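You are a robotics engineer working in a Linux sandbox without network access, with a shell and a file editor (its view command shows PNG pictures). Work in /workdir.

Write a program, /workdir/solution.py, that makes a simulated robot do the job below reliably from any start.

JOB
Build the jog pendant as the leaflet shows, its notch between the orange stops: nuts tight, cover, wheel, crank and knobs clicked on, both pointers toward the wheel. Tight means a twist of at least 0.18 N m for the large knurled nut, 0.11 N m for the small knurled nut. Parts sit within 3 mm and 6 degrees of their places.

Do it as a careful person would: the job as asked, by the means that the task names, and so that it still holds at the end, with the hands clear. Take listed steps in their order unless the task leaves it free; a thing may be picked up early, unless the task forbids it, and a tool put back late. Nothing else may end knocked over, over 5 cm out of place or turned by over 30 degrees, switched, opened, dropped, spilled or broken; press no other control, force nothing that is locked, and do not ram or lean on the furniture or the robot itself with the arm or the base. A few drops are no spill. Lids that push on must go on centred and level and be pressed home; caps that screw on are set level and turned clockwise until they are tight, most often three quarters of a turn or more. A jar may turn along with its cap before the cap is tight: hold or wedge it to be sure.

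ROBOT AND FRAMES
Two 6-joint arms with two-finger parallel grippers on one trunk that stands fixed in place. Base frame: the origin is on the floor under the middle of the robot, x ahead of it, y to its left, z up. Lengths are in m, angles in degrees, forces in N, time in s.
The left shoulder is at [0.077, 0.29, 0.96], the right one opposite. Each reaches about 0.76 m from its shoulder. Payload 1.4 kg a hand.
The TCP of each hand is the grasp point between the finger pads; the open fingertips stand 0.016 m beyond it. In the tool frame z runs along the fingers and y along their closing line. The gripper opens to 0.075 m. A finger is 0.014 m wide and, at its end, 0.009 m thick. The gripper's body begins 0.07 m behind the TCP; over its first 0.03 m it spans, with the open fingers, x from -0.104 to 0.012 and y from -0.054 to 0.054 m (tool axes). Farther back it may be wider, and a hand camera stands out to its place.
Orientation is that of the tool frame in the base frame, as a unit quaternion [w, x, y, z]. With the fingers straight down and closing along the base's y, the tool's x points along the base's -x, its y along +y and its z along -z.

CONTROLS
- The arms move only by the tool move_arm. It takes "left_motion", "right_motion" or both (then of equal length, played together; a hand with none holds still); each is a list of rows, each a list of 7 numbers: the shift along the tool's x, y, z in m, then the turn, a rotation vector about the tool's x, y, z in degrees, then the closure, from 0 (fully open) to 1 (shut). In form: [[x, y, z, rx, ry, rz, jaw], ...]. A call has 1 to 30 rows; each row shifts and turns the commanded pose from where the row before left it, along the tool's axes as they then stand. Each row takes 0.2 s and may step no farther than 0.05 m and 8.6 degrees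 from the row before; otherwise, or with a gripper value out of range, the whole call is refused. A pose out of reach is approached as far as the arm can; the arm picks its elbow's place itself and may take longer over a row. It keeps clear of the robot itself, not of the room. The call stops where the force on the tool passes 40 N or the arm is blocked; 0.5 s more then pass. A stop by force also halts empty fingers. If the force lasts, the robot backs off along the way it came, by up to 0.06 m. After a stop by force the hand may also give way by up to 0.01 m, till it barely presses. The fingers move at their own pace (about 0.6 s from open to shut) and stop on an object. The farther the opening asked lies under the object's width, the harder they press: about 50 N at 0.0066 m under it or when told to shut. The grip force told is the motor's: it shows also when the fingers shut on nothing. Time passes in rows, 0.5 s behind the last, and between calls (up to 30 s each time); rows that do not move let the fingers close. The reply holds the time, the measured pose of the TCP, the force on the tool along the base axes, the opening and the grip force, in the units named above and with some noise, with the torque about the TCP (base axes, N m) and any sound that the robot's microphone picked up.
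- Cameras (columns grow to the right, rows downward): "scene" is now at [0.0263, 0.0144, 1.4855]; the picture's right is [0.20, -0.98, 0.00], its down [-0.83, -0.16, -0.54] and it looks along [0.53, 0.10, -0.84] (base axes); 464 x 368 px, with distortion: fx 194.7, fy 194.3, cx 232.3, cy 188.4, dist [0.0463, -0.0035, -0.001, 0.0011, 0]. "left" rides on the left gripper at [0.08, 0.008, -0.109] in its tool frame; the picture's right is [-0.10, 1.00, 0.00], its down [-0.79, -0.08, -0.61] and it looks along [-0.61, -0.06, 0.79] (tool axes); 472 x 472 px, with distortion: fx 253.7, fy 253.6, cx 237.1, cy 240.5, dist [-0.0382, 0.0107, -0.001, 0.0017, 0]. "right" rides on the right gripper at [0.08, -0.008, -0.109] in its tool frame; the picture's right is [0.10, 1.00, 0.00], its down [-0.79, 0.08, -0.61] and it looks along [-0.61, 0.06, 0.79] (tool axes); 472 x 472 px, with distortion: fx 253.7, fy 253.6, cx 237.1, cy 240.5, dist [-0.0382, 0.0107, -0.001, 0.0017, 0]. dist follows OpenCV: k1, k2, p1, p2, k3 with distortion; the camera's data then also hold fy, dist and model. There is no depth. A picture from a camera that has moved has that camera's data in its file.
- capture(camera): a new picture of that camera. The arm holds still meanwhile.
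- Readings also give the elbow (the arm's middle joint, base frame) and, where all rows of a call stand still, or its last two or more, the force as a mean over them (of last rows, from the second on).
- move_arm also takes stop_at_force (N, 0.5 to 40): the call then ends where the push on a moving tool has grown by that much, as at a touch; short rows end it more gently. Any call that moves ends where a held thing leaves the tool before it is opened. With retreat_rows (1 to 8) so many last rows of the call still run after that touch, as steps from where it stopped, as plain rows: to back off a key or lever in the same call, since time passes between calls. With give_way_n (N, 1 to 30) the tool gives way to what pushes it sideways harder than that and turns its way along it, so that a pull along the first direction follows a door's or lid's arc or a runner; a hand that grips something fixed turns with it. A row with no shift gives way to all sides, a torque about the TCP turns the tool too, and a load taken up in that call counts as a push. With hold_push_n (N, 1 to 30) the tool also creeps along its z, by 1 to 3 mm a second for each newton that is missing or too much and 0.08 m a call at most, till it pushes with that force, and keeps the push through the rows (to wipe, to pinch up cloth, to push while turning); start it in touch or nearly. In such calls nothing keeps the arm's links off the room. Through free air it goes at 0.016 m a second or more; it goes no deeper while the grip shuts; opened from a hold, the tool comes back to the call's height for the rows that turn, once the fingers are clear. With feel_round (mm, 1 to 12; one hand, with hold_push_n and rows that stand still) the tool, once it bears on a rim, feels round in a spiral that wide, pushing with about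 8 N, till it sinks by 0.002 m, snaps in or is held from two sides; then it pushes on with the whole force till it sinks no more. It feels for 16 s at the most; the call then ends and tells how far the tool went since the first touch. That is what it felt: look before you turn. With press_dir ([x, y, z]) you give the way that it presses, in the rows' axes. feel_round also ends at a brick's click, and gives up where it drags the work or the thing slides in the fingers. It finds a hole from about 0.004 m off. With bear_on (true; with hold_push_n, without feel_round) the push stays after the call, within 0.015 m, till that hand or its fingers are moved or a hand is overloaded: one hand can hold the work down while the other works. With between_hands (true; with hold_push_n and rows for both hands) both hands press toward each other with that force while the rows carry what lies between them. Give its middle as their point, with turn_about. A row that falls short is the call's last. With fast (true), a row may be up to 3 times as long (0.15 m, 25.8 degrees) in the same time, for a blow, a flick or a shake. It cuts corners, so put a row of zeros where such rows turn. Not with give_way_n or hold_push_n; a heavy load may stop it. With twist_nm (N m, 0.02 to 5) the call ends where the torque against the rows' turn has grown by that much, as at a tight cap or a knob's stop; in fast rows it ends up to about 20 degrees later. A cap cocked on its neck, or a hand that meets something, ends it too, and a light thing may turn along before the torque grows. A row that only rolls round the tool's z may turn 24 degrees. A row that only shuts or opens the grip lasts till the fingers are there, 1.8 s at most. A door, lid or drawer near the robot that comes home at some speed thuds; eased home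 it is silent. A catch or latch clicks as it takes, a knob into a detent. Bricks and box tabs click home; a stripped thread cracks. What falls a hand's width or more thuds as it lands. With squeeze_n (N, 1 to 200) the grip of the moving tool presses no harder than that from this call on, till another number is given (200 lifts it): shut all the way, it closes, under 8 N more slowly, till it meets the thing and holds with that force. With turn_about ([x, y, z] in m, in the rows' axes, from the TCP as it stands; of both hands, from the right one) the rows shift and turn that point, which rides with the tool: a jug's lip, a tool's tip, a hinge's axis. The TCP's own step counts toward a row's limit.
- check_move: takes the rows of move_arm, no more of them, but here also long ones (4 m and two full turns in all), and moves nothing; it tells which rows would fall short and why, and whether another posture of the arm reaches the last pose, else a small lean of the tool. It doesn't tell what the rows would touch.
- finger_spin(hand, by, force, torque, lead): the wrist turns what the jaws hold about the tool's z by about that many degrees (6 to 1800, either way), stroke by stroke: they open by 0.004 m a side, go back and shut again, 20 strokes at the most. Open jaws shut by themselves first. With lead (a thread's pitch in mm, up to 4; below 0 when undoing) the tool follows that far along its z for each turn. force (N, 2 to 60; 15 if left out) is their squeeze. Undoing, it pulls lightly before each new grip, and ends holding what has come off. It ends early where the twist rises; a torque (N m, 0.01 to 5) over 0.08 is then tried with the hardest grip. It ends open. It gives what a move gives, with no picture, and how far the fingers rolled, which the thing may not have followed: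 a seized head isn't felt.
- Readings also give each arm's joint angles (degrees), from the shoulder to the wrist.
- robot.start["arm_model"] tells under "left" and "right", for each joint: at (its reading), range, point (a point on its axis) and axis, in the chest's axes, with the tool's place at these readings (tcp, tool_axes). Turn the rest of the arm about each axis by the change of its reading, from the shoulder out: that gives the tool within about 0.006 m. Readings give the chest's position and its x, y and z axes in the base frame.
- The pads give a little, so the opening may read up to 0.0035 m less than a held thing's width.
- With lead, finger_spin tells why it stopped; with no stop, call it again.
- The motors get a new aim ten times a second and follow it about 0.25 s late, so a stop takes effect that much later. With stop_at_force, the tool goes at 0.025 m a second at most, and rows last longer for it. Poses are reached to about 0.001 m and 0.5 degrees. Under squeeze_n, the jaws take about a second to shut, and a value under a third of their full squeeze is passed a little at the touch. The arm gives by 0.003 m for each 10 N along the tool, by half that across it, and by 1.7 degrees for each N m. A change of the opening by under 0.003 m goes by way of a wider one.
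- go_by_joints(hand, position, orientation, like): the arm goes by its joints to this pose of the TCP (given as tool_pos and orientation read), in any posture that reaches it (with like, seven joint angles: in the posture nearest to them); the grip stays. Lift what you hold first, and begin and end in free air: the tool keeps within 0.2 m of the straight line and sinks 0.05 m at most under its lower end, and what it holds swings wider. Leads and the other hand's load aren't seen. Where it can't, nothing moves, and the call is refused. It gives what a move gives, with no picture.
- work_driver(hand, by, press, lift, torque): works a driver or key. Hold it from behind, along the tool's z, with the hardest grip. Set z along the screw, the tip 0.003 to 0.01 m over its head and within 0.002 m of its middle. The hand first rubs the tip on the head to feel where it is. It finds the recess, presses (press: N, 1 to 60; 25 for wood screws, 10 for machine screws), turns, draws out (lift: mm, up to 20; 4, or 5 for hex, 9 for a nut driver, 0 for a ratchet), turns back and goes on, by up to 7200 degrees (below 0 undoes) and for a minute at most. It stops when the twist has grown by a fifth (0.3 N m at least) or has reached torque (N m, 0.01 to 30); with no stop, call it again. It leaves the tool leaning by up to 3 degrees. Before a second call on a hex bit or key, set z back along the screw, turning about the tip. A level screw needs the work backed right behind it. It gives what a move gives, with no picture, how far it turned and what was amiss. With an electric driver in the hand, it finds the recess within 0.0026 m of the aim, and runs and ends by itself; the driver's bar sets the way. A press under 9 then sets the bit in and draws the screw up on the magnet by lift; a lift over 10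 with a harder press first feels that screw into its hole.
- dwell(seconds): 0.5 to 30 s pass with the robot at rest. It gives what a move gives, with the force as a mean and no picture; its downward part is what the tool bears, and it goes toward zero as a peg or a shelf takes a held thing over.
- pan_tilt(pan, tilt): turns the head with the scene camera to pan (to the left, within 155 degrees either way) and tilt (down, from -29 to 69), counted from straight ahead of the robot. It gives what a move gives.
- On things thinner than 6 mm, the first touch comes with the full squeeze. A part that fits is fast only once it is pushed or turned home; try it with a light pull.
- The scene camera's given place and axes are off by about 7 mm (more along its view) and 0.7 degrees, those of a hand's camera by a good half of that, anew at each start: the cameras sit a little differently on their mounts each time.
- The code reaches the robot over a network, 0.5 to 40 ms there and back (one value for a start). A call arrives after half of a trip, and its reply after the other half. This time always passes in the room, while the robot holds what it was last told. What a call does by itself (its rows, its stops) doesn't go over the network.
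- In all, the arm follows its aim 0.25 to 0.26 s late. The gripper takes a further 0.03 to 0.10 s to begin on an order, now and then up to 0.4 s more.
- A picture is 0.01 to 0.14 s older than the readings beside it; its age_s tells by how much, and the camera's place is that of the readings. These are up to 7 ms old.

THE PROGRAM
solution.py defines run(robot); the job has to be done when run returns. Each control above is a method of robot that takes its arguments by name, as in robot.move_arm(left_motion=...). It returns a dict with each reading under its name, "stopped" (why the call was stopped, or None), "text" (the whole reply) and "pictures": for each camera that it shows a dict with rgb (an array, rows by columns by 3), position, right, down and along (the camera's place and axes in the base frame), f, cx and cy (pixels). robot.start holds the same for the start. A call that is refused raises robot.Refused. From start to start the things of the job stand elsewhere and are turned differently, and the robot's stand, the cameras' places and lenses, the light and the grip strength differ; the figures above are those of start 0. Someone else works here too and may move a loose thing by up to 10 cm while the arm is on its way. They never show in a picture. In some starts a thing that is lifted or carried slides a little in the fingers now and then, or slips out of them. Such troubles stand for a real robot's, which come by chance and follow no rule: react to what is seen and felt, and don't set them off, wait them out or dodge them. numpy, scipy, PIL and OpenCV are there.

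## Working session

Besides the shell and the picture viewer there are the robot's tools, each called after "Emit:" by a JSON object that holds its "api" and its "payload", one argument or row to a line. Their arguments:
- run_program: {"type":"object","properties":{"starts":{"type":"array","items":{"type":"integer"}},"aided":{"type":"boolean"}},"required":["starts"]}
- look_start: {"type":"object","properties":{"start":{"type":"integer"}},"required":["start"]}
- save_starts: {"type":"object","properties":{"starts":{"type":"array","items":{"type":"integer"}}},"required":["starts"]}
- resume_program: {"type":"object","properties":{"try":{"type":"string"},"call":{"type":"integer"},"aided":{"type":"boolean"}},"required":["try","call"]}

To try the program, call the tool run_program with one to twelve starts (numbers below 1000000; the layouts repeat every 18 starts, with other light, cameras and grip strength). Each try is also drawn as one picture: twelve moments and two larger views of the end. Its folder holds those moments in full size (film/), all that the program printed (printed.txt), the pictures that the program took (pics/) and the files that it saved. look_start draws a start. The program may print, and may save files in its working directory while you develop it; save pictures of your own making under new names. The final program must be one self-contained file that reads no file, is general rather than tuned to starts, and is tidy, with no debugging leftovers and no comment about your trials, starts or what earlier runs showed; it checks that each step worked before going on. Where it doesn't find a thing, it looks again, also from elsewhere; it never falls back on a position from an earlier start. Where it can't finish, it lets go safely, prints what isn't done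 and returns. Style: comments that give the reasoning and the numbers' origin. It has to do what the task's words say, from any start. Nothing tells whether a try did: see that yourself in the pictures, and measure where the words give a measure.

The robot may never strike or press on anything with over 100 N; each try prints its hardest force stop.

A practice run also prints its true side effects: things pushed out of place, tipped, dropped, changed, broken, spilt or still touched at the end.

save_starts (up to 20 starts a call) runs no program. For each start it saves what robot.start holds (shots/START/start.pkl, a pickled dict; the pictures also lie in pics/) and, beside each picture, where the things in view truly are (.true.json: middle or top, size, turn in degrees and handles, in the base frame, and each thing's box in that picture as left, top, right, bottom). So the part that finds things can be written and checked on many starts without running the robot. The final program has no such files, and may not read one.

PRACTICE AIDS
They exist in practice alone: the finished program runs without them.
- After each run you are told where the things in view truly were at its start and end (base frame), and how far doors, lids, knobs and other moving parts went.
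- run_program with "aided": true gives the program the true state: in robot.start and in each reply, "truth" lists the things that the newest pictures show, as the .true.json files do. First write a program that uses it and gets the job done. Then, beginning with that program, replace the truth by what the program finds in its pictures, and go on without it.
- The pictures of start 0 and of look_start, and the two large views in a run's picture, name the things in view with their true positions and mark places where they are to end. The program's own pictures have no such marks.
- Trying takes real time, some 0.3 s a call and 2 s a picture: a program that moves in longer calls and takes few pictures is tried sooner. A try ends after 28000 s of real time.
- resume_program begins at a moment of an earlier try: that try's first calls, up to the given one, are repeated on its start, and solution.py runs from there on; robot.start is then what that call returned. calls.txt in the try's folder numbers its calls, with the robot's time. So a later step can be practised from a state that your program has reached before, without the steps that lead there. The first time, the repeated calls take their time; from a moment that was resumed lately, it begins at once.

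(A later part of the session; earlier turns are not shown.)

```bash
cd /workdir && wc -l src/*.py && cat build.sh && cat t_job.py && ls runs | tail -20
```

```text
   91 src/a_geom.py
  121 src/b_shape.py
  228 src/c_parts.py
  219 src/d_view.py
  263 src/df_find.py
  279 src/e_arm.py
  214 src/f_bench.py
   99 src/g_plan.py
  283 src/h_job.py
   65 src/z_dev.py
 1862 total
#!/bin/bash
cd /workdir; (cat src/[a-y]*_*.py src/z_dev.py; cat "$@") > solution.py; python3 -m py_compile solution.py
def main(robot):
    b=Job(robot); BENCH[:]=[b]
    b.find_cradle(); b.survey(); checkpoint(b,'survey')
    for seat in SEATS[:8]:
        b.mount(seat); checkpoint(b,seat.name)
def run(robot): dev_run(robot,main)
011_start11
011_start17
011_start2
011_start6
011_start9
012_start0
012_start14
012_start7
013_start1
013_start5
013_start7
014_start5
015_start1
015_start13
015_start5
016_start1
016_start5
017_start1
017_start13
017_start5
```

```bash
cd /workdir && cat src/a_geom.py src/e_arm.py
```

```text
import functools
import itertools

import cv2
import numpy as np
from scipy.spatial import ConvexHull, cKDTree
from scipy.spatial.transform import Rotation

cv2.setNumThreads(1)

# ---------------------------------------------------------------------------
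# Poses. Lengths are in mm and angles in degrees; a pose is a 4 x 4 matrix.
# ---------------------------------------------------------------------------

X, Y, Z = np.eye(3)


def vec(*values):
    return np.array(values, float)


def unit(v):
    return v / np.linalg.norm(v, axis=-1, keepdims=True)


def cross(a, b):
    return a[..., [1, 2, 0]] * b[..., [2, 0, 1]] - a[..., [2, 0, 1]] * b[..., [1, 2, 0]]


def rot(rotvec):
    return cv2.Rodrigues(np.radians(np.asarray(rotvec, float)))[0]


def rotvec(R):
    if np.trace(R) < -0.9:      # near half a turn, where the short formula loses the axis
        return Rotation.from_matrix(R).as_rotvec(degrees=True)
    axis = vec(R[2, 1] - R[1, 2], R[0, 2] - R[2, 0], R[1, 0] - R[0, 1])
    sine = np.linalg.norm(axis) + 1e-15
    return axis / sine * np.degrees(np.arctan2(sine, np.trace(R) - 1))


def pose(p=(0, 0, 0), R=None, yaw=0.0):
    T = np.eye(4)
    T[:3, :3] = rot(Z * yaw) if R is None else R
    T[:3, 3] = p
    return T


def inv(T):
    return pose(-T[:3, :3].T @ T[:3, 3], T[:3, :3].T)


def apply(T, points):
    return np.asarray(points, float) @ T[:3, :3].T + T[:3, 3]


def nudged(T, d):
    """T shifted by d[:3] and turned about its own origin by d[3:]."""
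    return pose(T[:3, 3] + d[:3], rot(d[3:]) @ T[:3, :3])


def gap(A, B):
    """The nudge that takes B to A."""
    return np.r_[A[:3, 3] - B[:3, 3], rotvec(A[:3, :3] @ B[:3, :3].T)]


def shifted(T, d):
    return pose(T[:3, 3] + d, T[:3, :3])


def wrap(angle, period=360.0):
    return (angle + period / 2) % period - period / 2


def yaw_of(T):
    return np.degrees(np.arctan2(T[1, 0], T[0, 0]))


def angle_between(a, b):
    return np.degrees(np.arctan2(np.linalg.norm(cross(a, b)), np.dot(a, b)))


def tilt_of(T):
    return angle_between(T[:3, 2], Z)


def swing(a, b):
    """The shortest rotation that takes direction a to b."""
    axis = cross(a, b)
    return rot(axis / (np.linalg.norm(axis) + 1e-12) * angle_between(a, b))



# ---------------------------------------------------------------------------
# The arms.
# ---------------------------------------------------------------------------

DOWN = np.diag([-1.0, 1.0, -1.0])     # fingers straight down, closing along the base's y
FULL_OPENING = 75.0
TIP = 17.3      # the fingertips touch 1.3 mm beyond the 16 mm of their outline


class Trouble(Exception):
    """A step cannot be done the way it was tried."""


def hand_pose(p, yaw=0.0, lean=0.0):
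    """A tool pose with the fingers down, turned by yaw, their tips leaning away from the camera."""
    return pose(p, rot(Z * yaw) @ rot(-Y * lean) @ DOWN)


def finger_shape(side):
    """One finger (inner face at y = 0) in the tool's frame, with the edges of its outline."""
    def mirrored(*points):
        return [(x, side * y, z) for x, y, z in points]
    s = Shape()
    inner = mirrored((5.4, 0.1, 16), (-5.4, 0.1, 16), (-16.95, 0, 3), (-42.3, 1.7, -25))
    outer = mirrored((5.4, 0.1, 16), (5.4, 2.85, 16), (5.7, 7.55, -11.3), (5.85, 21.5, -45))
    for chain in (inner, outer):
        for a, b in zip(chain, chain[1:]):
            s.line(a, b)
    s.solid(inner[:3] + outer[1:3] + mirrored((-5.4, 2.85, 16), (5.7, 0, -11.3), (-30, 0.5, -11.3), (-30, 7.5, -11.3)))
    s.solid(mirrored(*[(x, y, z) for z, back, thick in ((-11.3, -30, 7.55), (-70, -83, 32))
                       for x in (5.9, back) for y in (0.5, thick)]))
    return s


FINGERS = {side: finger_shape(side) for side in (-1, 1)}
PALM = Shape()
PALM.box(-104, 13, -75, 75, -140, -58, edges=False)


def fingers_at(opening):
    return [(FINGERS[side], pose(Y * side * opening / 2)) for side in FINGERS]


@functools.lru_cache(maxsize=None)
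def hand_points(opening):
    """Points on the fingers, close together near the tips, and under the gripper's body and camera."""
    points = []
    for z in (TIP, 14, 11, 8, 4, 0, -5, -11, -18, -26, -35, -45, -57):
        back, thick = (np.interp(z, (-70, -11.3, 16), values) for values in ((-83, -30, -5.4), (32, 7.6, 3.5)))
        for x, y in itertools.product(np.linspace(back, 5.8, min(8, int(2 - back / 2.5))), (0, thick)):
            points += [(x, side * (opening / 2 + y), z) for side in (-1, 1)]
    points += itertools.product(np.linspace(-104, 12, 9), np.linspace(-54, 54, 7), [-70])
    points += itertools.product((-104, -60), (-60, 0, 60), [-130])
    points += itertools.product((35, 60), (-35, 0, 35), [-105])
    points += itertools.product((80, 100), (-35, 0, 35), (-100, -135))
    return np.array(points, float)


class Link:
    """The robot, with its newest readings."""

    def __init__(self, robot):
        self.robot, self.state = robot, dict(robot.start)

    def call(self, name, **arguments):
        try:
            reply = getattr(self.robot, name)(**arguments)
        except self.robot.Refused as refusal:
            raise Trouble(f"{name} was refused: {refusal}") from None
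        self.state.update(reply)
        return reply


def told_camera(picture):
    return pose(1000 * vec(*picture["position"]),
                Rotation.from_matrix(np.array([picture[k] for k in ("right", "down", "along")]).T).as_matrix())


class Arm:
    """One arm, commanded in true poses of the cradle's frame.

    The readings are off by several degrees, which is modelled as an offset for each joint and a shift
    of the arm's foot. Both are fitted to pictures that show the cradle.
    """

    JOINTS = [0, 1, 3, 4, 5, 6]       # the third of the seven readings is a dummy
    # The first joint and the foot also take up the error in the first guess of the cradle's pose.
    ERROR_SPREAD = vec(5, 1, 1, 4, 4, 5, 40, 40, 30)
    PLAY = vec(0.15, 0.1, 0.12, 0.3, 0.3, 0.3, 0.5, 0.5, 0.5)     # what no such model explains

    def __init__(self, link, side):
        self.link, self.side = link, side
        model, chest = link.state["arm_model"][side], 1000 * vec(*link.state["chest position"])
        self.zero, self.range = (np.array(model[k], float)[self.JOINTS] for k in ("at", "range"))
        self.pivots = 1000 * np.array(model["point"])[self.JOINTS] + chest
        self.axes = unit(np.array(model["axis"], float)[self.JOINTS])
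        self.home = pose(1000 * vec(*model["tcp"]) + chest,
                         Rotation.from_matrix(np.array(model["tool_axes"]).T).as_matrix())
        self.mount = inv(self.home) @ told_camera(link.state["pictures"][side])
        self.base = pose()            # the robot's frame in the cradle's
        self.drift = pose()           # what the newest picture adds to the model, good near where it was taken
        self.errors, self.doubt, self.sightings = np.zeros(9), np.diag(self.ERROR_SPREAD ** 2), []
        self.command = self.joints()  # the joint angles of the pose last asked for, from which rows count
        self.span = FULL_OPENING      # the opening last asked for
        self.held, self.hold = None, None     # the thing in the fingers, and its pose in the tool's frame

    def read(self, name):
        return self.link.state[f"{self.side}_{name}"]

    def joints(self):
        return np.array(self.read("joint angles"), float)[self.JOINTS]

    def opening(self):
        return 1000 * self.read("opening")

    @property
    def shoulder(self):
        return apply(self.base, self.pivots[0] + self.errors[6:])

    def bearing(self, point):
        """The yaw of the line from the shoulder to the point."""
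        return np.degrees(np.arctan2(*(point - self.shoulder)[1::-1]))

    def chain(self, q):
        """The tool's pose at these joint angles, with the joints' axes and pivots, in the robot's frame."""
        T, axes, pivots = np.eye(4), [], []
        for axis, pivot, angle in zip(self.axes, self.pivots, q - self.zero):
            axes.append(T[:3, :3] @ axis)
            pivots.append(T[:3, :3] @ pivot + T[:3, 3])
            R = rot(axis * angle)
            T = T @ pose(pivot - R @ pivot, R)
        return T @ self.home, np.array(axes), np.array(pivots)

    def model(self, q):
        """The modelled tool pose, and how each error would move what rides with it at the cradle's origin."""
        T, axes, pivots = self.chain(q + self.errors[:6])
        foot = self.base @ pose(self.errors[6:])
        axes, pivots = axes @ foot[:3, :3].T, apply(foot, pivots)
        return foot @ T, np.block([[np.radians(cross(pivots, axes)).T, foot[:3, :3]], [axes.T, np.zeros((3, 3))]])

    def tool(self):
        return self.drift @ self.model(self.joints())[0]

    def solve(self, T, margin=3.0):
        """The joint readings that put the tool truly at T, or None where that is out of reach."""
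        low, high = self.range[:, 0] + margin, self.range[:, 1] - margin
        low[2] += 3 * margin      # a nearly straight elbow sags and answers badly
        goal, weights = inv(self.drift @ self.base @ pose(self.errors[6:])) @ T, vec(1, 1, 1, 5, 5, 5)
        out = goal[:3, 3] - 150 * goal[:3, 2] - self.pivots[0]
        q, last = vec(self.axes[0, 2] * np.degrees(np.arctan2(out[1], out[0])), 45, 70, 50, 90, 0), np.inf
        for k in range(30):
            now, axes, pivots = self.chain(q + self.errors[:6])
            miss = gap(goal, now) * weights
            size = np.linalg.norm(miss)
            if size < 0.02:
                q[5] = wrap(q[5])
                return q if low[5] <= q[5] <= high[5] else None
            if k > 8 and size > 0.9 * last:
                break
            J = np.vstack([np.radians(cross(axes, now[:3, 3] - pivots)).T, axes.T]) * weights[:, None]
            step, last = np.linalg.solve(J.T @ J + 0.01 * np.eye(6), J.T @ miss), size
            q = q + step * min(1.0, 45 / np.abs(step).max())
            q[:5] = np.clip(q[:5], low[:5], high[:5])
        return None

    def uncertainty(self):
        """The covariance of the pose in which the cradle will appear to the camera."""
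        J = self.model(self.joints())[1]
        return J @ (self.doubt + np.diag((2 * self.PLAY) ** 2)) @ J.T

    def learn(self, cradle, information):
        """Refit the errors with one more sighting: the cradle's pose in the tool's frame."""
        self.sightings.append((self.joints(), cradle, np.linalg.inv(information / 4 + spread(*[50] * 6))))
        for _ in range(3):
            H = np.diag(1 / self.ERROR_SPREAD ** 2)
            g = -H @ self.errors
            for q, seen, covariance in self.sightings:
                T, J = self.model(q)
                miss, W = gap(pose(), T @ seen), np.linalg.inv(covariance + J * self.PLAY ** 2 @ J.T)
                if len(self.sightings) > 4:
                    W /= 1 + miss @ W @ miss / 30
                H, g = H + J.T @ W @ J, g + J.T @ W @ miss
            self.errors = self.errors + np.linalg.solve(H, g)
        self.doubt = np.linalg.inv(H)

    def view(self):
        picture = self.link.call("capture", camera=self.side)["pictures"][self.side]
        parts = fingers_at(self.opening()) + [(PALM, pose())]
        return View(picture, self.tool() @ self.mount, [(shape, inv(self.mount) @ T) for shape, T in parts])

    def measure_mount(self):
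        """Correct the camera's place on the gripper, which is told to only 4 mm, by the fingers' outlines."""
        information = spread(6, 6, 6, 0.25, 0.25, 0.25)
        for span in (FULL_OPENING, 45, 20):
            self.jaws(span)
            view, tool, fingers = self.view(), self.tool(), fingers_at(span)
            nearer = unit(view.eye - tool[:3, 3])
            starts = best_matches([view], fingers, [shifted(tool, nearer * d) for d in range(-18, 19, 3)], 14,
                                  gripper=False, axes=view.cam)
            fit = max((fit_edges([view], fingers, T, information, reach=6, mean=tool, gripper=False) for T in starts[:4]),
                      key=lambda fit: fit.support)
            if fit.support > 0.5:
                self.mount, information = inv(fit.T) @ view.cam, information + fit.information / 4
            dbg("mount", self.side, self.mount[:3, 3], fit.support, quiet=True)
        self.jaws(FULL_OPENING)

    def row(self, step=None):
        step = pose() if step is None else step
        return [float(v) for v in (*step[:3, 3] / 1000, *rotvec(step[:3, :3]), 1 - self.span / FULL_OPENING)]

    def send(self, rows, **options):
        """Play the rows; returns why the arm stopped early, or None."""
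        for k in range(0, len(rows), 30):
            stopped = self.link.call("move_arm", **{f"{self.side}_motion": rows[k:k + 30]}, **options)["stopped"]
            if stopped:
                return stopped
        return None

    def rows_between(self, start, target, pace):
        """Rows from one set of joint angles to another: straight, turning the way the joints allow, easing in and out."""
        turns = [self.chain(start + t * (target - start))[0] for t in np.linspace(0, 1, 7)]
        a, b = turns[0][:3, 3], turns[-1][:3, 3]
        turn = 6 * max(np.linalg.norm(gap(u, v)[3:]) for u, v in zip(turns, turns[1:]))
        count = int(max(np.linalg.norm(b - a) / pace, turn / min(8.0, pace / 2.5)) - 0.2) + 1
        speeds = np.ones(count) if pace < 4 else np.r_[0.3, 0.7, np.ones(count - 1), 0.6, 0.3, 0.1]
        path = [pose(a + t * (b - a), self.chain(start + t * (target - start))[0][:3, :3])
                for t in np.r_[0, np.cumsum(speeds) / speeds.sum()]]
        return [self.row(inv(u) @ v) for u, v in zip(path, path[1:])]

    def within_reach(self, goal, most=120):
        """The pose, drawn toward the shoulder as far as the reach demands, with its joint angles."""
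        inward = unit((self.shoulder - goal[:3, 3]) * (1, 1, 0))
        for pull in np.arange(0, np.sqrt(most), 0.7) ** 2:
            q = self.solve(shifted(goal, inward * pull), margin=0.5)
            if q is not None:
                return shifted(goal, inward * pull), q
        raise Trouble(f"the {self.side} arm cannot reach {np.round(goal[:3, 3])}")

    def aimed(self):
        """Where the tool would come to rest in free air under the present command."""
        return self.drift @ self.model(self.command)[0]

    def follow(self, poses, pace, **options):
        """Play rows through the true poses."""
        rows = []
        for goal in poses:
            target = self.within_reach(goal, 12)[1]
            rows += self.rows_between(self.command, target, pace)
            self.command = target
        stopped = self.send(rows, **options)
        if stopped:
            self.command = self.joints()
            raise Trouble(f"the {self.side} arm was stopped: {stopped}")

    def move(self, goal, pace=35.0):
        """Move through free air. Friction leaves the arm a millimetre or two off; more than that is mended."""
        for _ in range(3):
            self.follow([goal], pace)
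            off = np.linalg.norm(gap(self.tool(), self.aimed())[:3])
            self.command = self.command + (0.3 if off < 6 else 1.0) * (self.joints() - self.command)
            if off < 6:
                return

    def creep(self, *steps, about=None, pace=2.5):
        """Shift (and turn) the command slowly, step by step: only then does the arm keep to within a millimetre of it."""
        poses, about = [self.aimed()], pose() if about is None else about
        for step in steps:
            poses.append(nudged(poses[-1] @ about, np.r_[step, np.zeros(6 - len(step))]) @ inv(about))
        self.follow(poses[1:], pace)

    def push(self):
        """The force with which the hand bears down, good to 1.5 N."""
        return self.read("contact_force")[2]

    def jaws(self, span, **options):
        self.span = float(np.clip(span, 0, FULL_OPENING))
        return self.send([self.row()], **options)
```

```bash
cd /workdir && cat src/f_bench.py src/g_plan.py
```

```text
# ---------------------------------------------------------------------------
# The bench: what lies where, and moving over it.
# ---------------------------------------------------------------------------

EXTENT = (-220, -440), (320, 480)       # the part of the bench, round the cradle, that the arms can reach


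class Bench:
    def __init__(self, robot):
        self.link = Link(robot)
        self.arms = [Arm(self.link, side) for side in ("left", "right")]
        self.cradle = Thing(CRADLE, pose())
        self.cradle.fixed = True
        self.things = [self.cradle]
        self.room = None        # the outline of what is known to be free of walls and the leaflet
        self.mat = None         # the points of a grid at which the mat showed

    def bodies(self, *but):
        return [thing.body for thing in self.things if thing not in but]

    def loose(self, kind):
        return [thing for thing in self.things if thing.kind is kind and not thing.fixed]

    def missing(self):
        return [kind for kind in LOOSE_KINDS
                for _ in range(kind.count - sum(thing.kind is kind for thing in self.things))]

    # --- Looking

    def look(self, arm):
        """A picture, with its camera's pose tied to the cradle where enough of that shows."""
        arm.drift = pose()
        view, tool, covariance = arm.view(), arm.tool(), arm.uncertainty()
        if arm.held:
            arm.held.T = tool @ arm.hold
        fixed = [thing for thing in self.things if thing.fixed]
        bodies, doubt = self.bodies(*fixed), np.sqrt(np.trace(covariance[:3, :3]))
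        view.anchored = False
        if len(view.edges([thing.body for thing in fixed], bodies)[0]) > 50:
            fit = locate([view], CRADLE.shape, [pose()], np.linalg.inv(covariance), 2 * doubt + 2, bodies, mean=pose(),
                         search=10 if len(arm.sightings) < 6 else 5, riders=[thing.body for thing in fixed[1:]])
            if fit.quality > 0.44:
                view.anchored = True
                if not arm.held and all(np.abs(q - arm.joints()).max() > 8 for q, _, _ in arm.sightings):
                    arm.learn(inv(tool) @ fit.T, fit.information)
                view.cam = inv(fit.T) @ view.cam
                arm.drift = inv(fit.T) @ tool @ inv(arm.tool())
            dbg("look", arm.side, fit=fit, off=gap(view.cam @ inv(arm.mount), tool), quiet=True)
        dbg("look ", view=view, quiet=True)
        if arm.held:
            arm.held.T = arm.tool() @ arm.hold
        return view

    def vantage(self, arm, target, distance, turn=0.0, above=18.0):
        """A pose from which the camera sees the target that many degrees above the fingers, or None."""
        sight = rot(Y * above) @ unit(Z * TIP - arm.mount[:3, 3])
        for lean, share in itertools.product((0, 10, 20, 30, 40), (1, 0.5, 0)):
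            R = hand_pose(Z, arm.bearing(target) + share * turn, lean)[:3, :3]
            tool = pose(target - R @ (distance * sight + arm.mount[:3, 3]), R)
            if self.overshoot(tool) < 0 and self.clearance(self.hand(arm, tool)) > 15 and arm.solve(tool) is not None:
                return tool
        return None

    def look_at(self, arm, target, distance, turns, above=18.0):
        views, last = [], None
        for turn in turns:
            tool = self.vantage(arm, target, distance, turn, above)
            if tool is not None and (last is None or np.linalg.norm(gap(tool, last)) > 10):
                self.travel(arm, tool)
                views.append(self.look(arm))
                last = tool
        return views

    def find_cradle(self):
        """Make the cradle the origin. The hands start a good 0.2 m over the bench, and the head looks at it."""
        head = told_camera(self.link.state["pictures"]["scene"])
        for arm in self.arms:
            start = arm.tool()
            aim = apply(head, Z * (start[2, 3] - 220 - head[2, 3]) / head[2, 2])
            for x, y in ((-150, 0), (-270, 0), (-200, 130), (-200, -130), (-50, 0)):
                lookouts = [hand_pose((aim[0] + x - 2 * lean, aim[1] + y, start[2, 3]), 0, lean) for lean in (0, 15, 30)]
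                for lookout in [T for T in lookouts if arm.solve(T) is not None][:1]:
                    self.clear_way(arm)
                    arm.move(lookout)
                    fit = find_cradle(arm.view())
                    dbg("cradle", fit.quality, fit.T[:3, 3], tilt_of(fit.T))
                    if fit.quality > 0.4:
                        seen = inv(arm.tool()) @ fit.T
                        for each in self.arms:
                            each.base = inv(pose(fit.T[:3, 3], yaw=yaw_of(fit.T)))
                        arm.learn(seen, fit.information)
                        return
        raise Trouble("the cradle was not found")

    def calibrate(self, arm):
        """Learn the arm's errors from views of the cradle, and return these."""
        views, outward = [], 1 if arm.side == "left" else -1
        for x, distance, turn in ((0, 330, 0), (-20, 270, 0), (20, 260, -45), (0, 250, 45), (-30, 230, 90), (50, 230, 0)):
            tool = self.vantage(arm, X * x, distance, outward * turn)
            if tool is None:
                continue
            self.travel(arm, tool)
            if not views:
                arm.measure_mount()
            if not arm.sightings:
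                fit = find_cradle(arm.view())
                if fit.quality < 0.4:
                    continue
                arm.learn(inv(arm.tool()) @ fit.T, fit.information)
            views.append(self.look(arm))
        if len(arm.sightings) < 3:
            raise Trouble(f"the {arm.side} hand's camera did not get a good sight of the cradle")
        return views

    def note_mat(self, views):
        """The mat marks the bench as free; so is the way from there to the robot's shoulders."""
        plan = Plan(views, *EXTENT)
        plan.region = plan.mat_region()
        known = np.vstack([plan.grid[plan.region]] + [arm.shoulder[:2] + (0, y) for arm in self.arms for y in (-90, 90)])
        self.room = ConvexHull(known).equations
        self.mat = plan.grid[::6, ::6][plan.region[::6, ::6]]

    def survey(self, shift=(0, 0), turn=0.0):
        """Look over the whole mat, each arm over its own side, and take stock."""
        views = []
        for arm, side in zip(self.arms, (1, -1)):
            if not arm.sightings or len(arm.sightings) < 3:
                views += self.calibrate(arm)
                self.note_mat(views)
            for x, y in ((150, 60), (-30, 90), (-30, 210), (150, 190), (140, 310), (-30, 320)):
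                views += self.look_at(arm, vec(x + shift[0], side * y + shift[1], 0), 260, [turn - side * 15])
                if y > 150:
                    self.note_mat(views)
        self.take_stock(views, *EXTENT)

    def take_stock(self, views, low, high):
        """Forget the things that the views show to be gone, and add the missing ones that they show."""
        for thing in [thing for thing in self.things if not thing.fixed and not any(a.held is thing for a in self.arms)]:
            bodies = self.bodies(thing)
            good = best_views(views, thing.kind, thing.T, bodies, 2, least=0.6)
            if good and locate(good, thing.kind.shape, [thing.T], PROPPED, 6, bodies).quality < 0.27:
                dbg("gone", thing.kind.name, thing.middle)
                self.things.remove(thing)
        if self.missing() and views:
            plan = Plan(views, low, high)
            # Things may overhang the mat's edge, but those on the leaflet beyond it are only drawings.
            plan.region = (plan.grid @ self.room[:, :2].T + self.room[:, 2]).max(axis=-1) < 25
            found = identify(plan, self.missing(), self.things)
            self.things += found
            dbg("found", *[f"{t.kind.name[-5:]} {t.quality:.2f}" for t in found], "| missing", *[k.name for k in self.missing()])

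    # --- Keeping clear

    def hand(self, arm, tool):
        """Points on the gripper and on what it holds, were the tool there."""
        points = hand_points(round(arm.opening()))
        if arm.held:
            points = np.vstack([points, apply(arm.hold, arm.held.kind.skin)])
        return apply(tool, points)

    def clearance(self, points, *but):
        """How far the points stay from the things, up to 30 mm."""
        least, low = 30.0, points[points[:, 2] < 130]
        for thing in self.things:
            if thing not in but and not any(arm.held is thing for arm in self.arms):
                local = (low - thing.T[:3, 3]) @ thing.T[:3, :3]
                local = local[((local > thing.kind.shape.low - least) & (local < thing.kind.shape.high + least)).all(axis=1)]
                if len(local):
                    least = min(least, thing.kind.shape.distance(local).min())
        return least

    def overshoot(self, tool):
        """How far the hand and wrist would stand out of the known room, which widens upward as the leaflet leans."""
        if self.room is None:
            return -1.0
        wrist = [(x, y, z) for x, y in ((50, 0), (-50, 0), (0, 50), (0, -50)) for z in (-170, -240)]
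        points = apply(tool, np.vstack([hand_points(FULL_OPENING)[::3], wrist]))
        out = (points[:, :2] @ self.room[:, :2].T + self.room[:, 2]).max(axis=1)
        return (out - np.minimum(15 + 0.25 * points[:, 2], 60)).max()

    def clear_way(self, arm):
        """Park the other arm, high up before its shoulder."""
        for other in self.arms:
            if other is not arm:
                self.park(other)

    def park(self, arm):
        other_side = 0 if arm.side == "left" else -40
        rest = arm.base @ hand_pose(arm.pivots[0] + arm.errors[6:] + (170, other_side, 30))
        if np.linalg.norm(arm.tool()[:3, 3] - rest[:3, 3]) > 40:
            if arm.sightings:
                self.travel(arm, rest, alone=False)
            else:
                arm.move(rest)

    def raised(self, arm, tool, level):
        """The pose lifted till hand and load are at that level, and its joint angles."""
        return arm.within_reach(shifted(tool, Z * max(0.0, level - self.hand(arm, tool)[:, 2].min())))

    def travel(self, arm, goal, alone=True):
        """Up, over and down to the goal, no higher than needed: what slips out then falls least."""
        if alone:
            self.clear_way(arm)
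        start = arm.tool()
        for level in (20, 35, 50, 70, 90, 120):
            ends, q = zip(*[self.raised(arm, T, level) for T in (start, goal)])
            way = [pose(ends[0][:3, 3] + t * (ends[1] - ends[0])[:3, 3], arm.model(q[0] + t * (q[1] - q[0]))[0][:3, :3])
                   for t in np.linspace(0, 1, int(np.linalg.norm(gap(*ends)) / 12) + 2)]
            if all(self.clearance(self.hand(arm, T)) > 12 for T in way):
                break
        for T in [T for T, plain in zip(ends, (start, goal)) if np.linalg.norm(gap(T, plain)) > 1] + [goal]:
            arm.move(T, pace=28.0 if arm.held else 40.0)


# ---------------------------------------------------------------------------
# Choosing the arm and the grasp that take a thing from where it is to where it should go.
# ---------------------------------------------------------------------------

FINGERTIPS = np.array([(x, 0, TIP) for x in (-5.4, 5.4)])


class Errand:
    """An arm, its tool's pose in the thing's frame, the width gripped, the opening to come with, and the goal."""

    def __init__(self, cost, arm, grasp, width, opening, goal):
        self.cost, self.arm, self.grasp, self.width, self.opening, self.goal = cost, arm, grasp, width, opening, goal


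def lowest_tip(tool, opening=0.0):
    return min(apply(tool, FINGERTIPS + Y * y)[:, 2].min() for y in (-opening / 2, opening / 2))


def grasps(thing, lean):
    """The grasps with this lean against the thing's own upright: (cost, tool pose in its frame, width)."""
    for rank, (tips, width, yaws) in enumerate(thing.kind.grips):
        for yaw in yaws:
            grasp = hand_pose(vec(*tips) + 4 * Z, yaw, lean) @ pose(Z * (4 - TIP))      # about the pads' lower end
            if abs(lean) < 60:
                grasp = shifted(grasp, Z * max(0.0, tips[2] - lowest_tip(grasp)))
            under = 0.3 - lowest_tip(thing.T @ grasp, width + 8)
            if under < 3.5 and (thing.T @ grasp)[2, 2] < -0.5:
                yield 0.5 * bool(rank), shifted(grasp, thing.T[2, :3] * max(0.0, under)), width


class Planner:
    """Weighs up hand poses for one thing. A cost of 1 is a slight drawback, 10 a real risk."""

    def __init__(self, bench, thing):
        self.bench, self.thing, self.known = bench, thing, {}

    def room_for(self, tool, width, gaps):
        """The opening that leaves the most room on both sides of the fingers, and that room."""
        def room(gap):
            points = apply(tool, hand_points(round(width + 2 * gap)))
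            return min(self.bench.clearance(points, self.thing), points[hand_points(0)[:, 2] < -20, 2].min() - 3)
        shut = room(0) + 1
        return max((min(gap, room(gap), shut), min(width + 2 * gap, FULL_OPENING)) for gap in gaps)

    def effort(self, arm, tool, width, gaps, rise):
        """The cost of working at this pose and of rising from it, with the best opening; None if it can't be."""
        key = (arm.side, width, gaps, *np.round(tool[:3] * (20, 20, 20, 1)).ravel())
            self.known[key] = None
            q = arm.solve(tool) if abs(wrap(yaw_of(tool @ pose(yaw=180)) - arm.bearing(tool[:3, 3]))) < 135 else None
            if q is not None and arm.solve(shifted(tool, Z * rise), margin=1.0) is not None:
                room, opening = self.room_for(tool, width, gaps)
                overshoot = self.bench.overshoot(tool)
                if room > 0 and overshoot < 25:
                    cost = (q[5] / 100) ** 4 + (q[5] / 150) ** 2 + ((q[4] - 90) / 35) ** 2 + (max(0, 45 - q[2]) / 20) ** 2
                    cost += (max(0, max(gaps) - room) / 2.5) ** 2 + (max(0, overshoot) / 6) ** 2
                    self.known[key] = cost, opening

    def best(self, goals, rise, stiffness):
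        """The cheapest errand to one of the (cost, pose) goals, cheapest first. Leaning by stiffness degrees costs 1."""
        best, upright = None, tilt_of(self.thing.T) < 45
        for lean in sorted(range(-30, 51, 10) if upright else range(-130, 131, 10), key=abs):
            base, picks = (lean / stiffness) ** 2 if upright else abs(lean) / 30, []
            if best and base >= best.cost:
                break
            for arm, (extra, grasp, width) in itertools.product(self.bench.arms, grasps(self.thing, lean)):
                effort = self.effort(arm, self.thing.T @ grasp, width, (3, 4.5, 7), 40)
                if effort:
                    picks.append(Errand(base + extra + effort[0], arm, grasp, width, effort[1], None))
            for pick in sorted(picks, key=lambda pick: pick.cost)[:12]:
                for cost, goal in goals:
                    if best and pick.cost + cost >= best.cost:
                        break
                    effort = self.effort(pick.arm, goal @ pick.grasp, pick.width, (2.5,), rise)
                    if effort and (not best or pick.cost + cost + effort[0] < best.cost):
                        best = Errand(pick.cost + cost + effort[0], pick.arm, pick.grasp, pick.width, pick.opening, goal)
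        return best

    def aside(self, fitter):
        """An errand to a free place on the mat from which the arm called fitter can take the thing upright."""
        kind, spots, goals = self.thing.kind, self.bench.mat, []
        on_mat_map = cKDTree(spots)
        far = np.linalg.norm(spots - fitter.shoulder[:2], axis=1)
        costs = np.maximum(0, np.maximum(far - 490, 290 - far)) / 15 + np.linalg.norm(spots - self.thing.T[:2, 3], axis=1) / 200
        others = cKDTree(np.vstack([apply(other.T, other.kind.skin)[:, :2]
                                    for other in self.bench.things if other is not self.thing]))
        inside = np.array([self.bench.clearance(np.array([[*spot, z] for z in (2, 8)]), self.thing) < 1 for spot in spots])
        for yaw in range(0, 360, 15 if kind.radius > 50 else 30):
            corners = apply(pose(yaw=yaw), kind.shape.corners)
            outline = spots[:, None] + np.vstack([halo_of(corners, 0, 30)[:, :2] * share for share in (1, 0.5)])
            free = (others.query(outline)[0].min(axis=1) > (6 if kind.radius > 50 else 14)) & ~inside
            free &= (on_mat_map.query(outline)[0].max(axis=1) < 11) & (costs < 6)
            for k in sorted(np.flatnonzero(free), key=costs.__getitem__)[:12]:
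                twist = max(0, abs(wrap(yaw - fitter.bearing(np.r_[spots[k], 0]))) - 95) / 5 + abs(wrap(yaw)) / 180
                goals.append((costs[k] + twist * (kind.turn == 360), pose(np.r_[spots[k], 0], yaw=yaw)))
        return self.best(sorted(goals, key=lambda goal: goal[0]), 30, 20)
```

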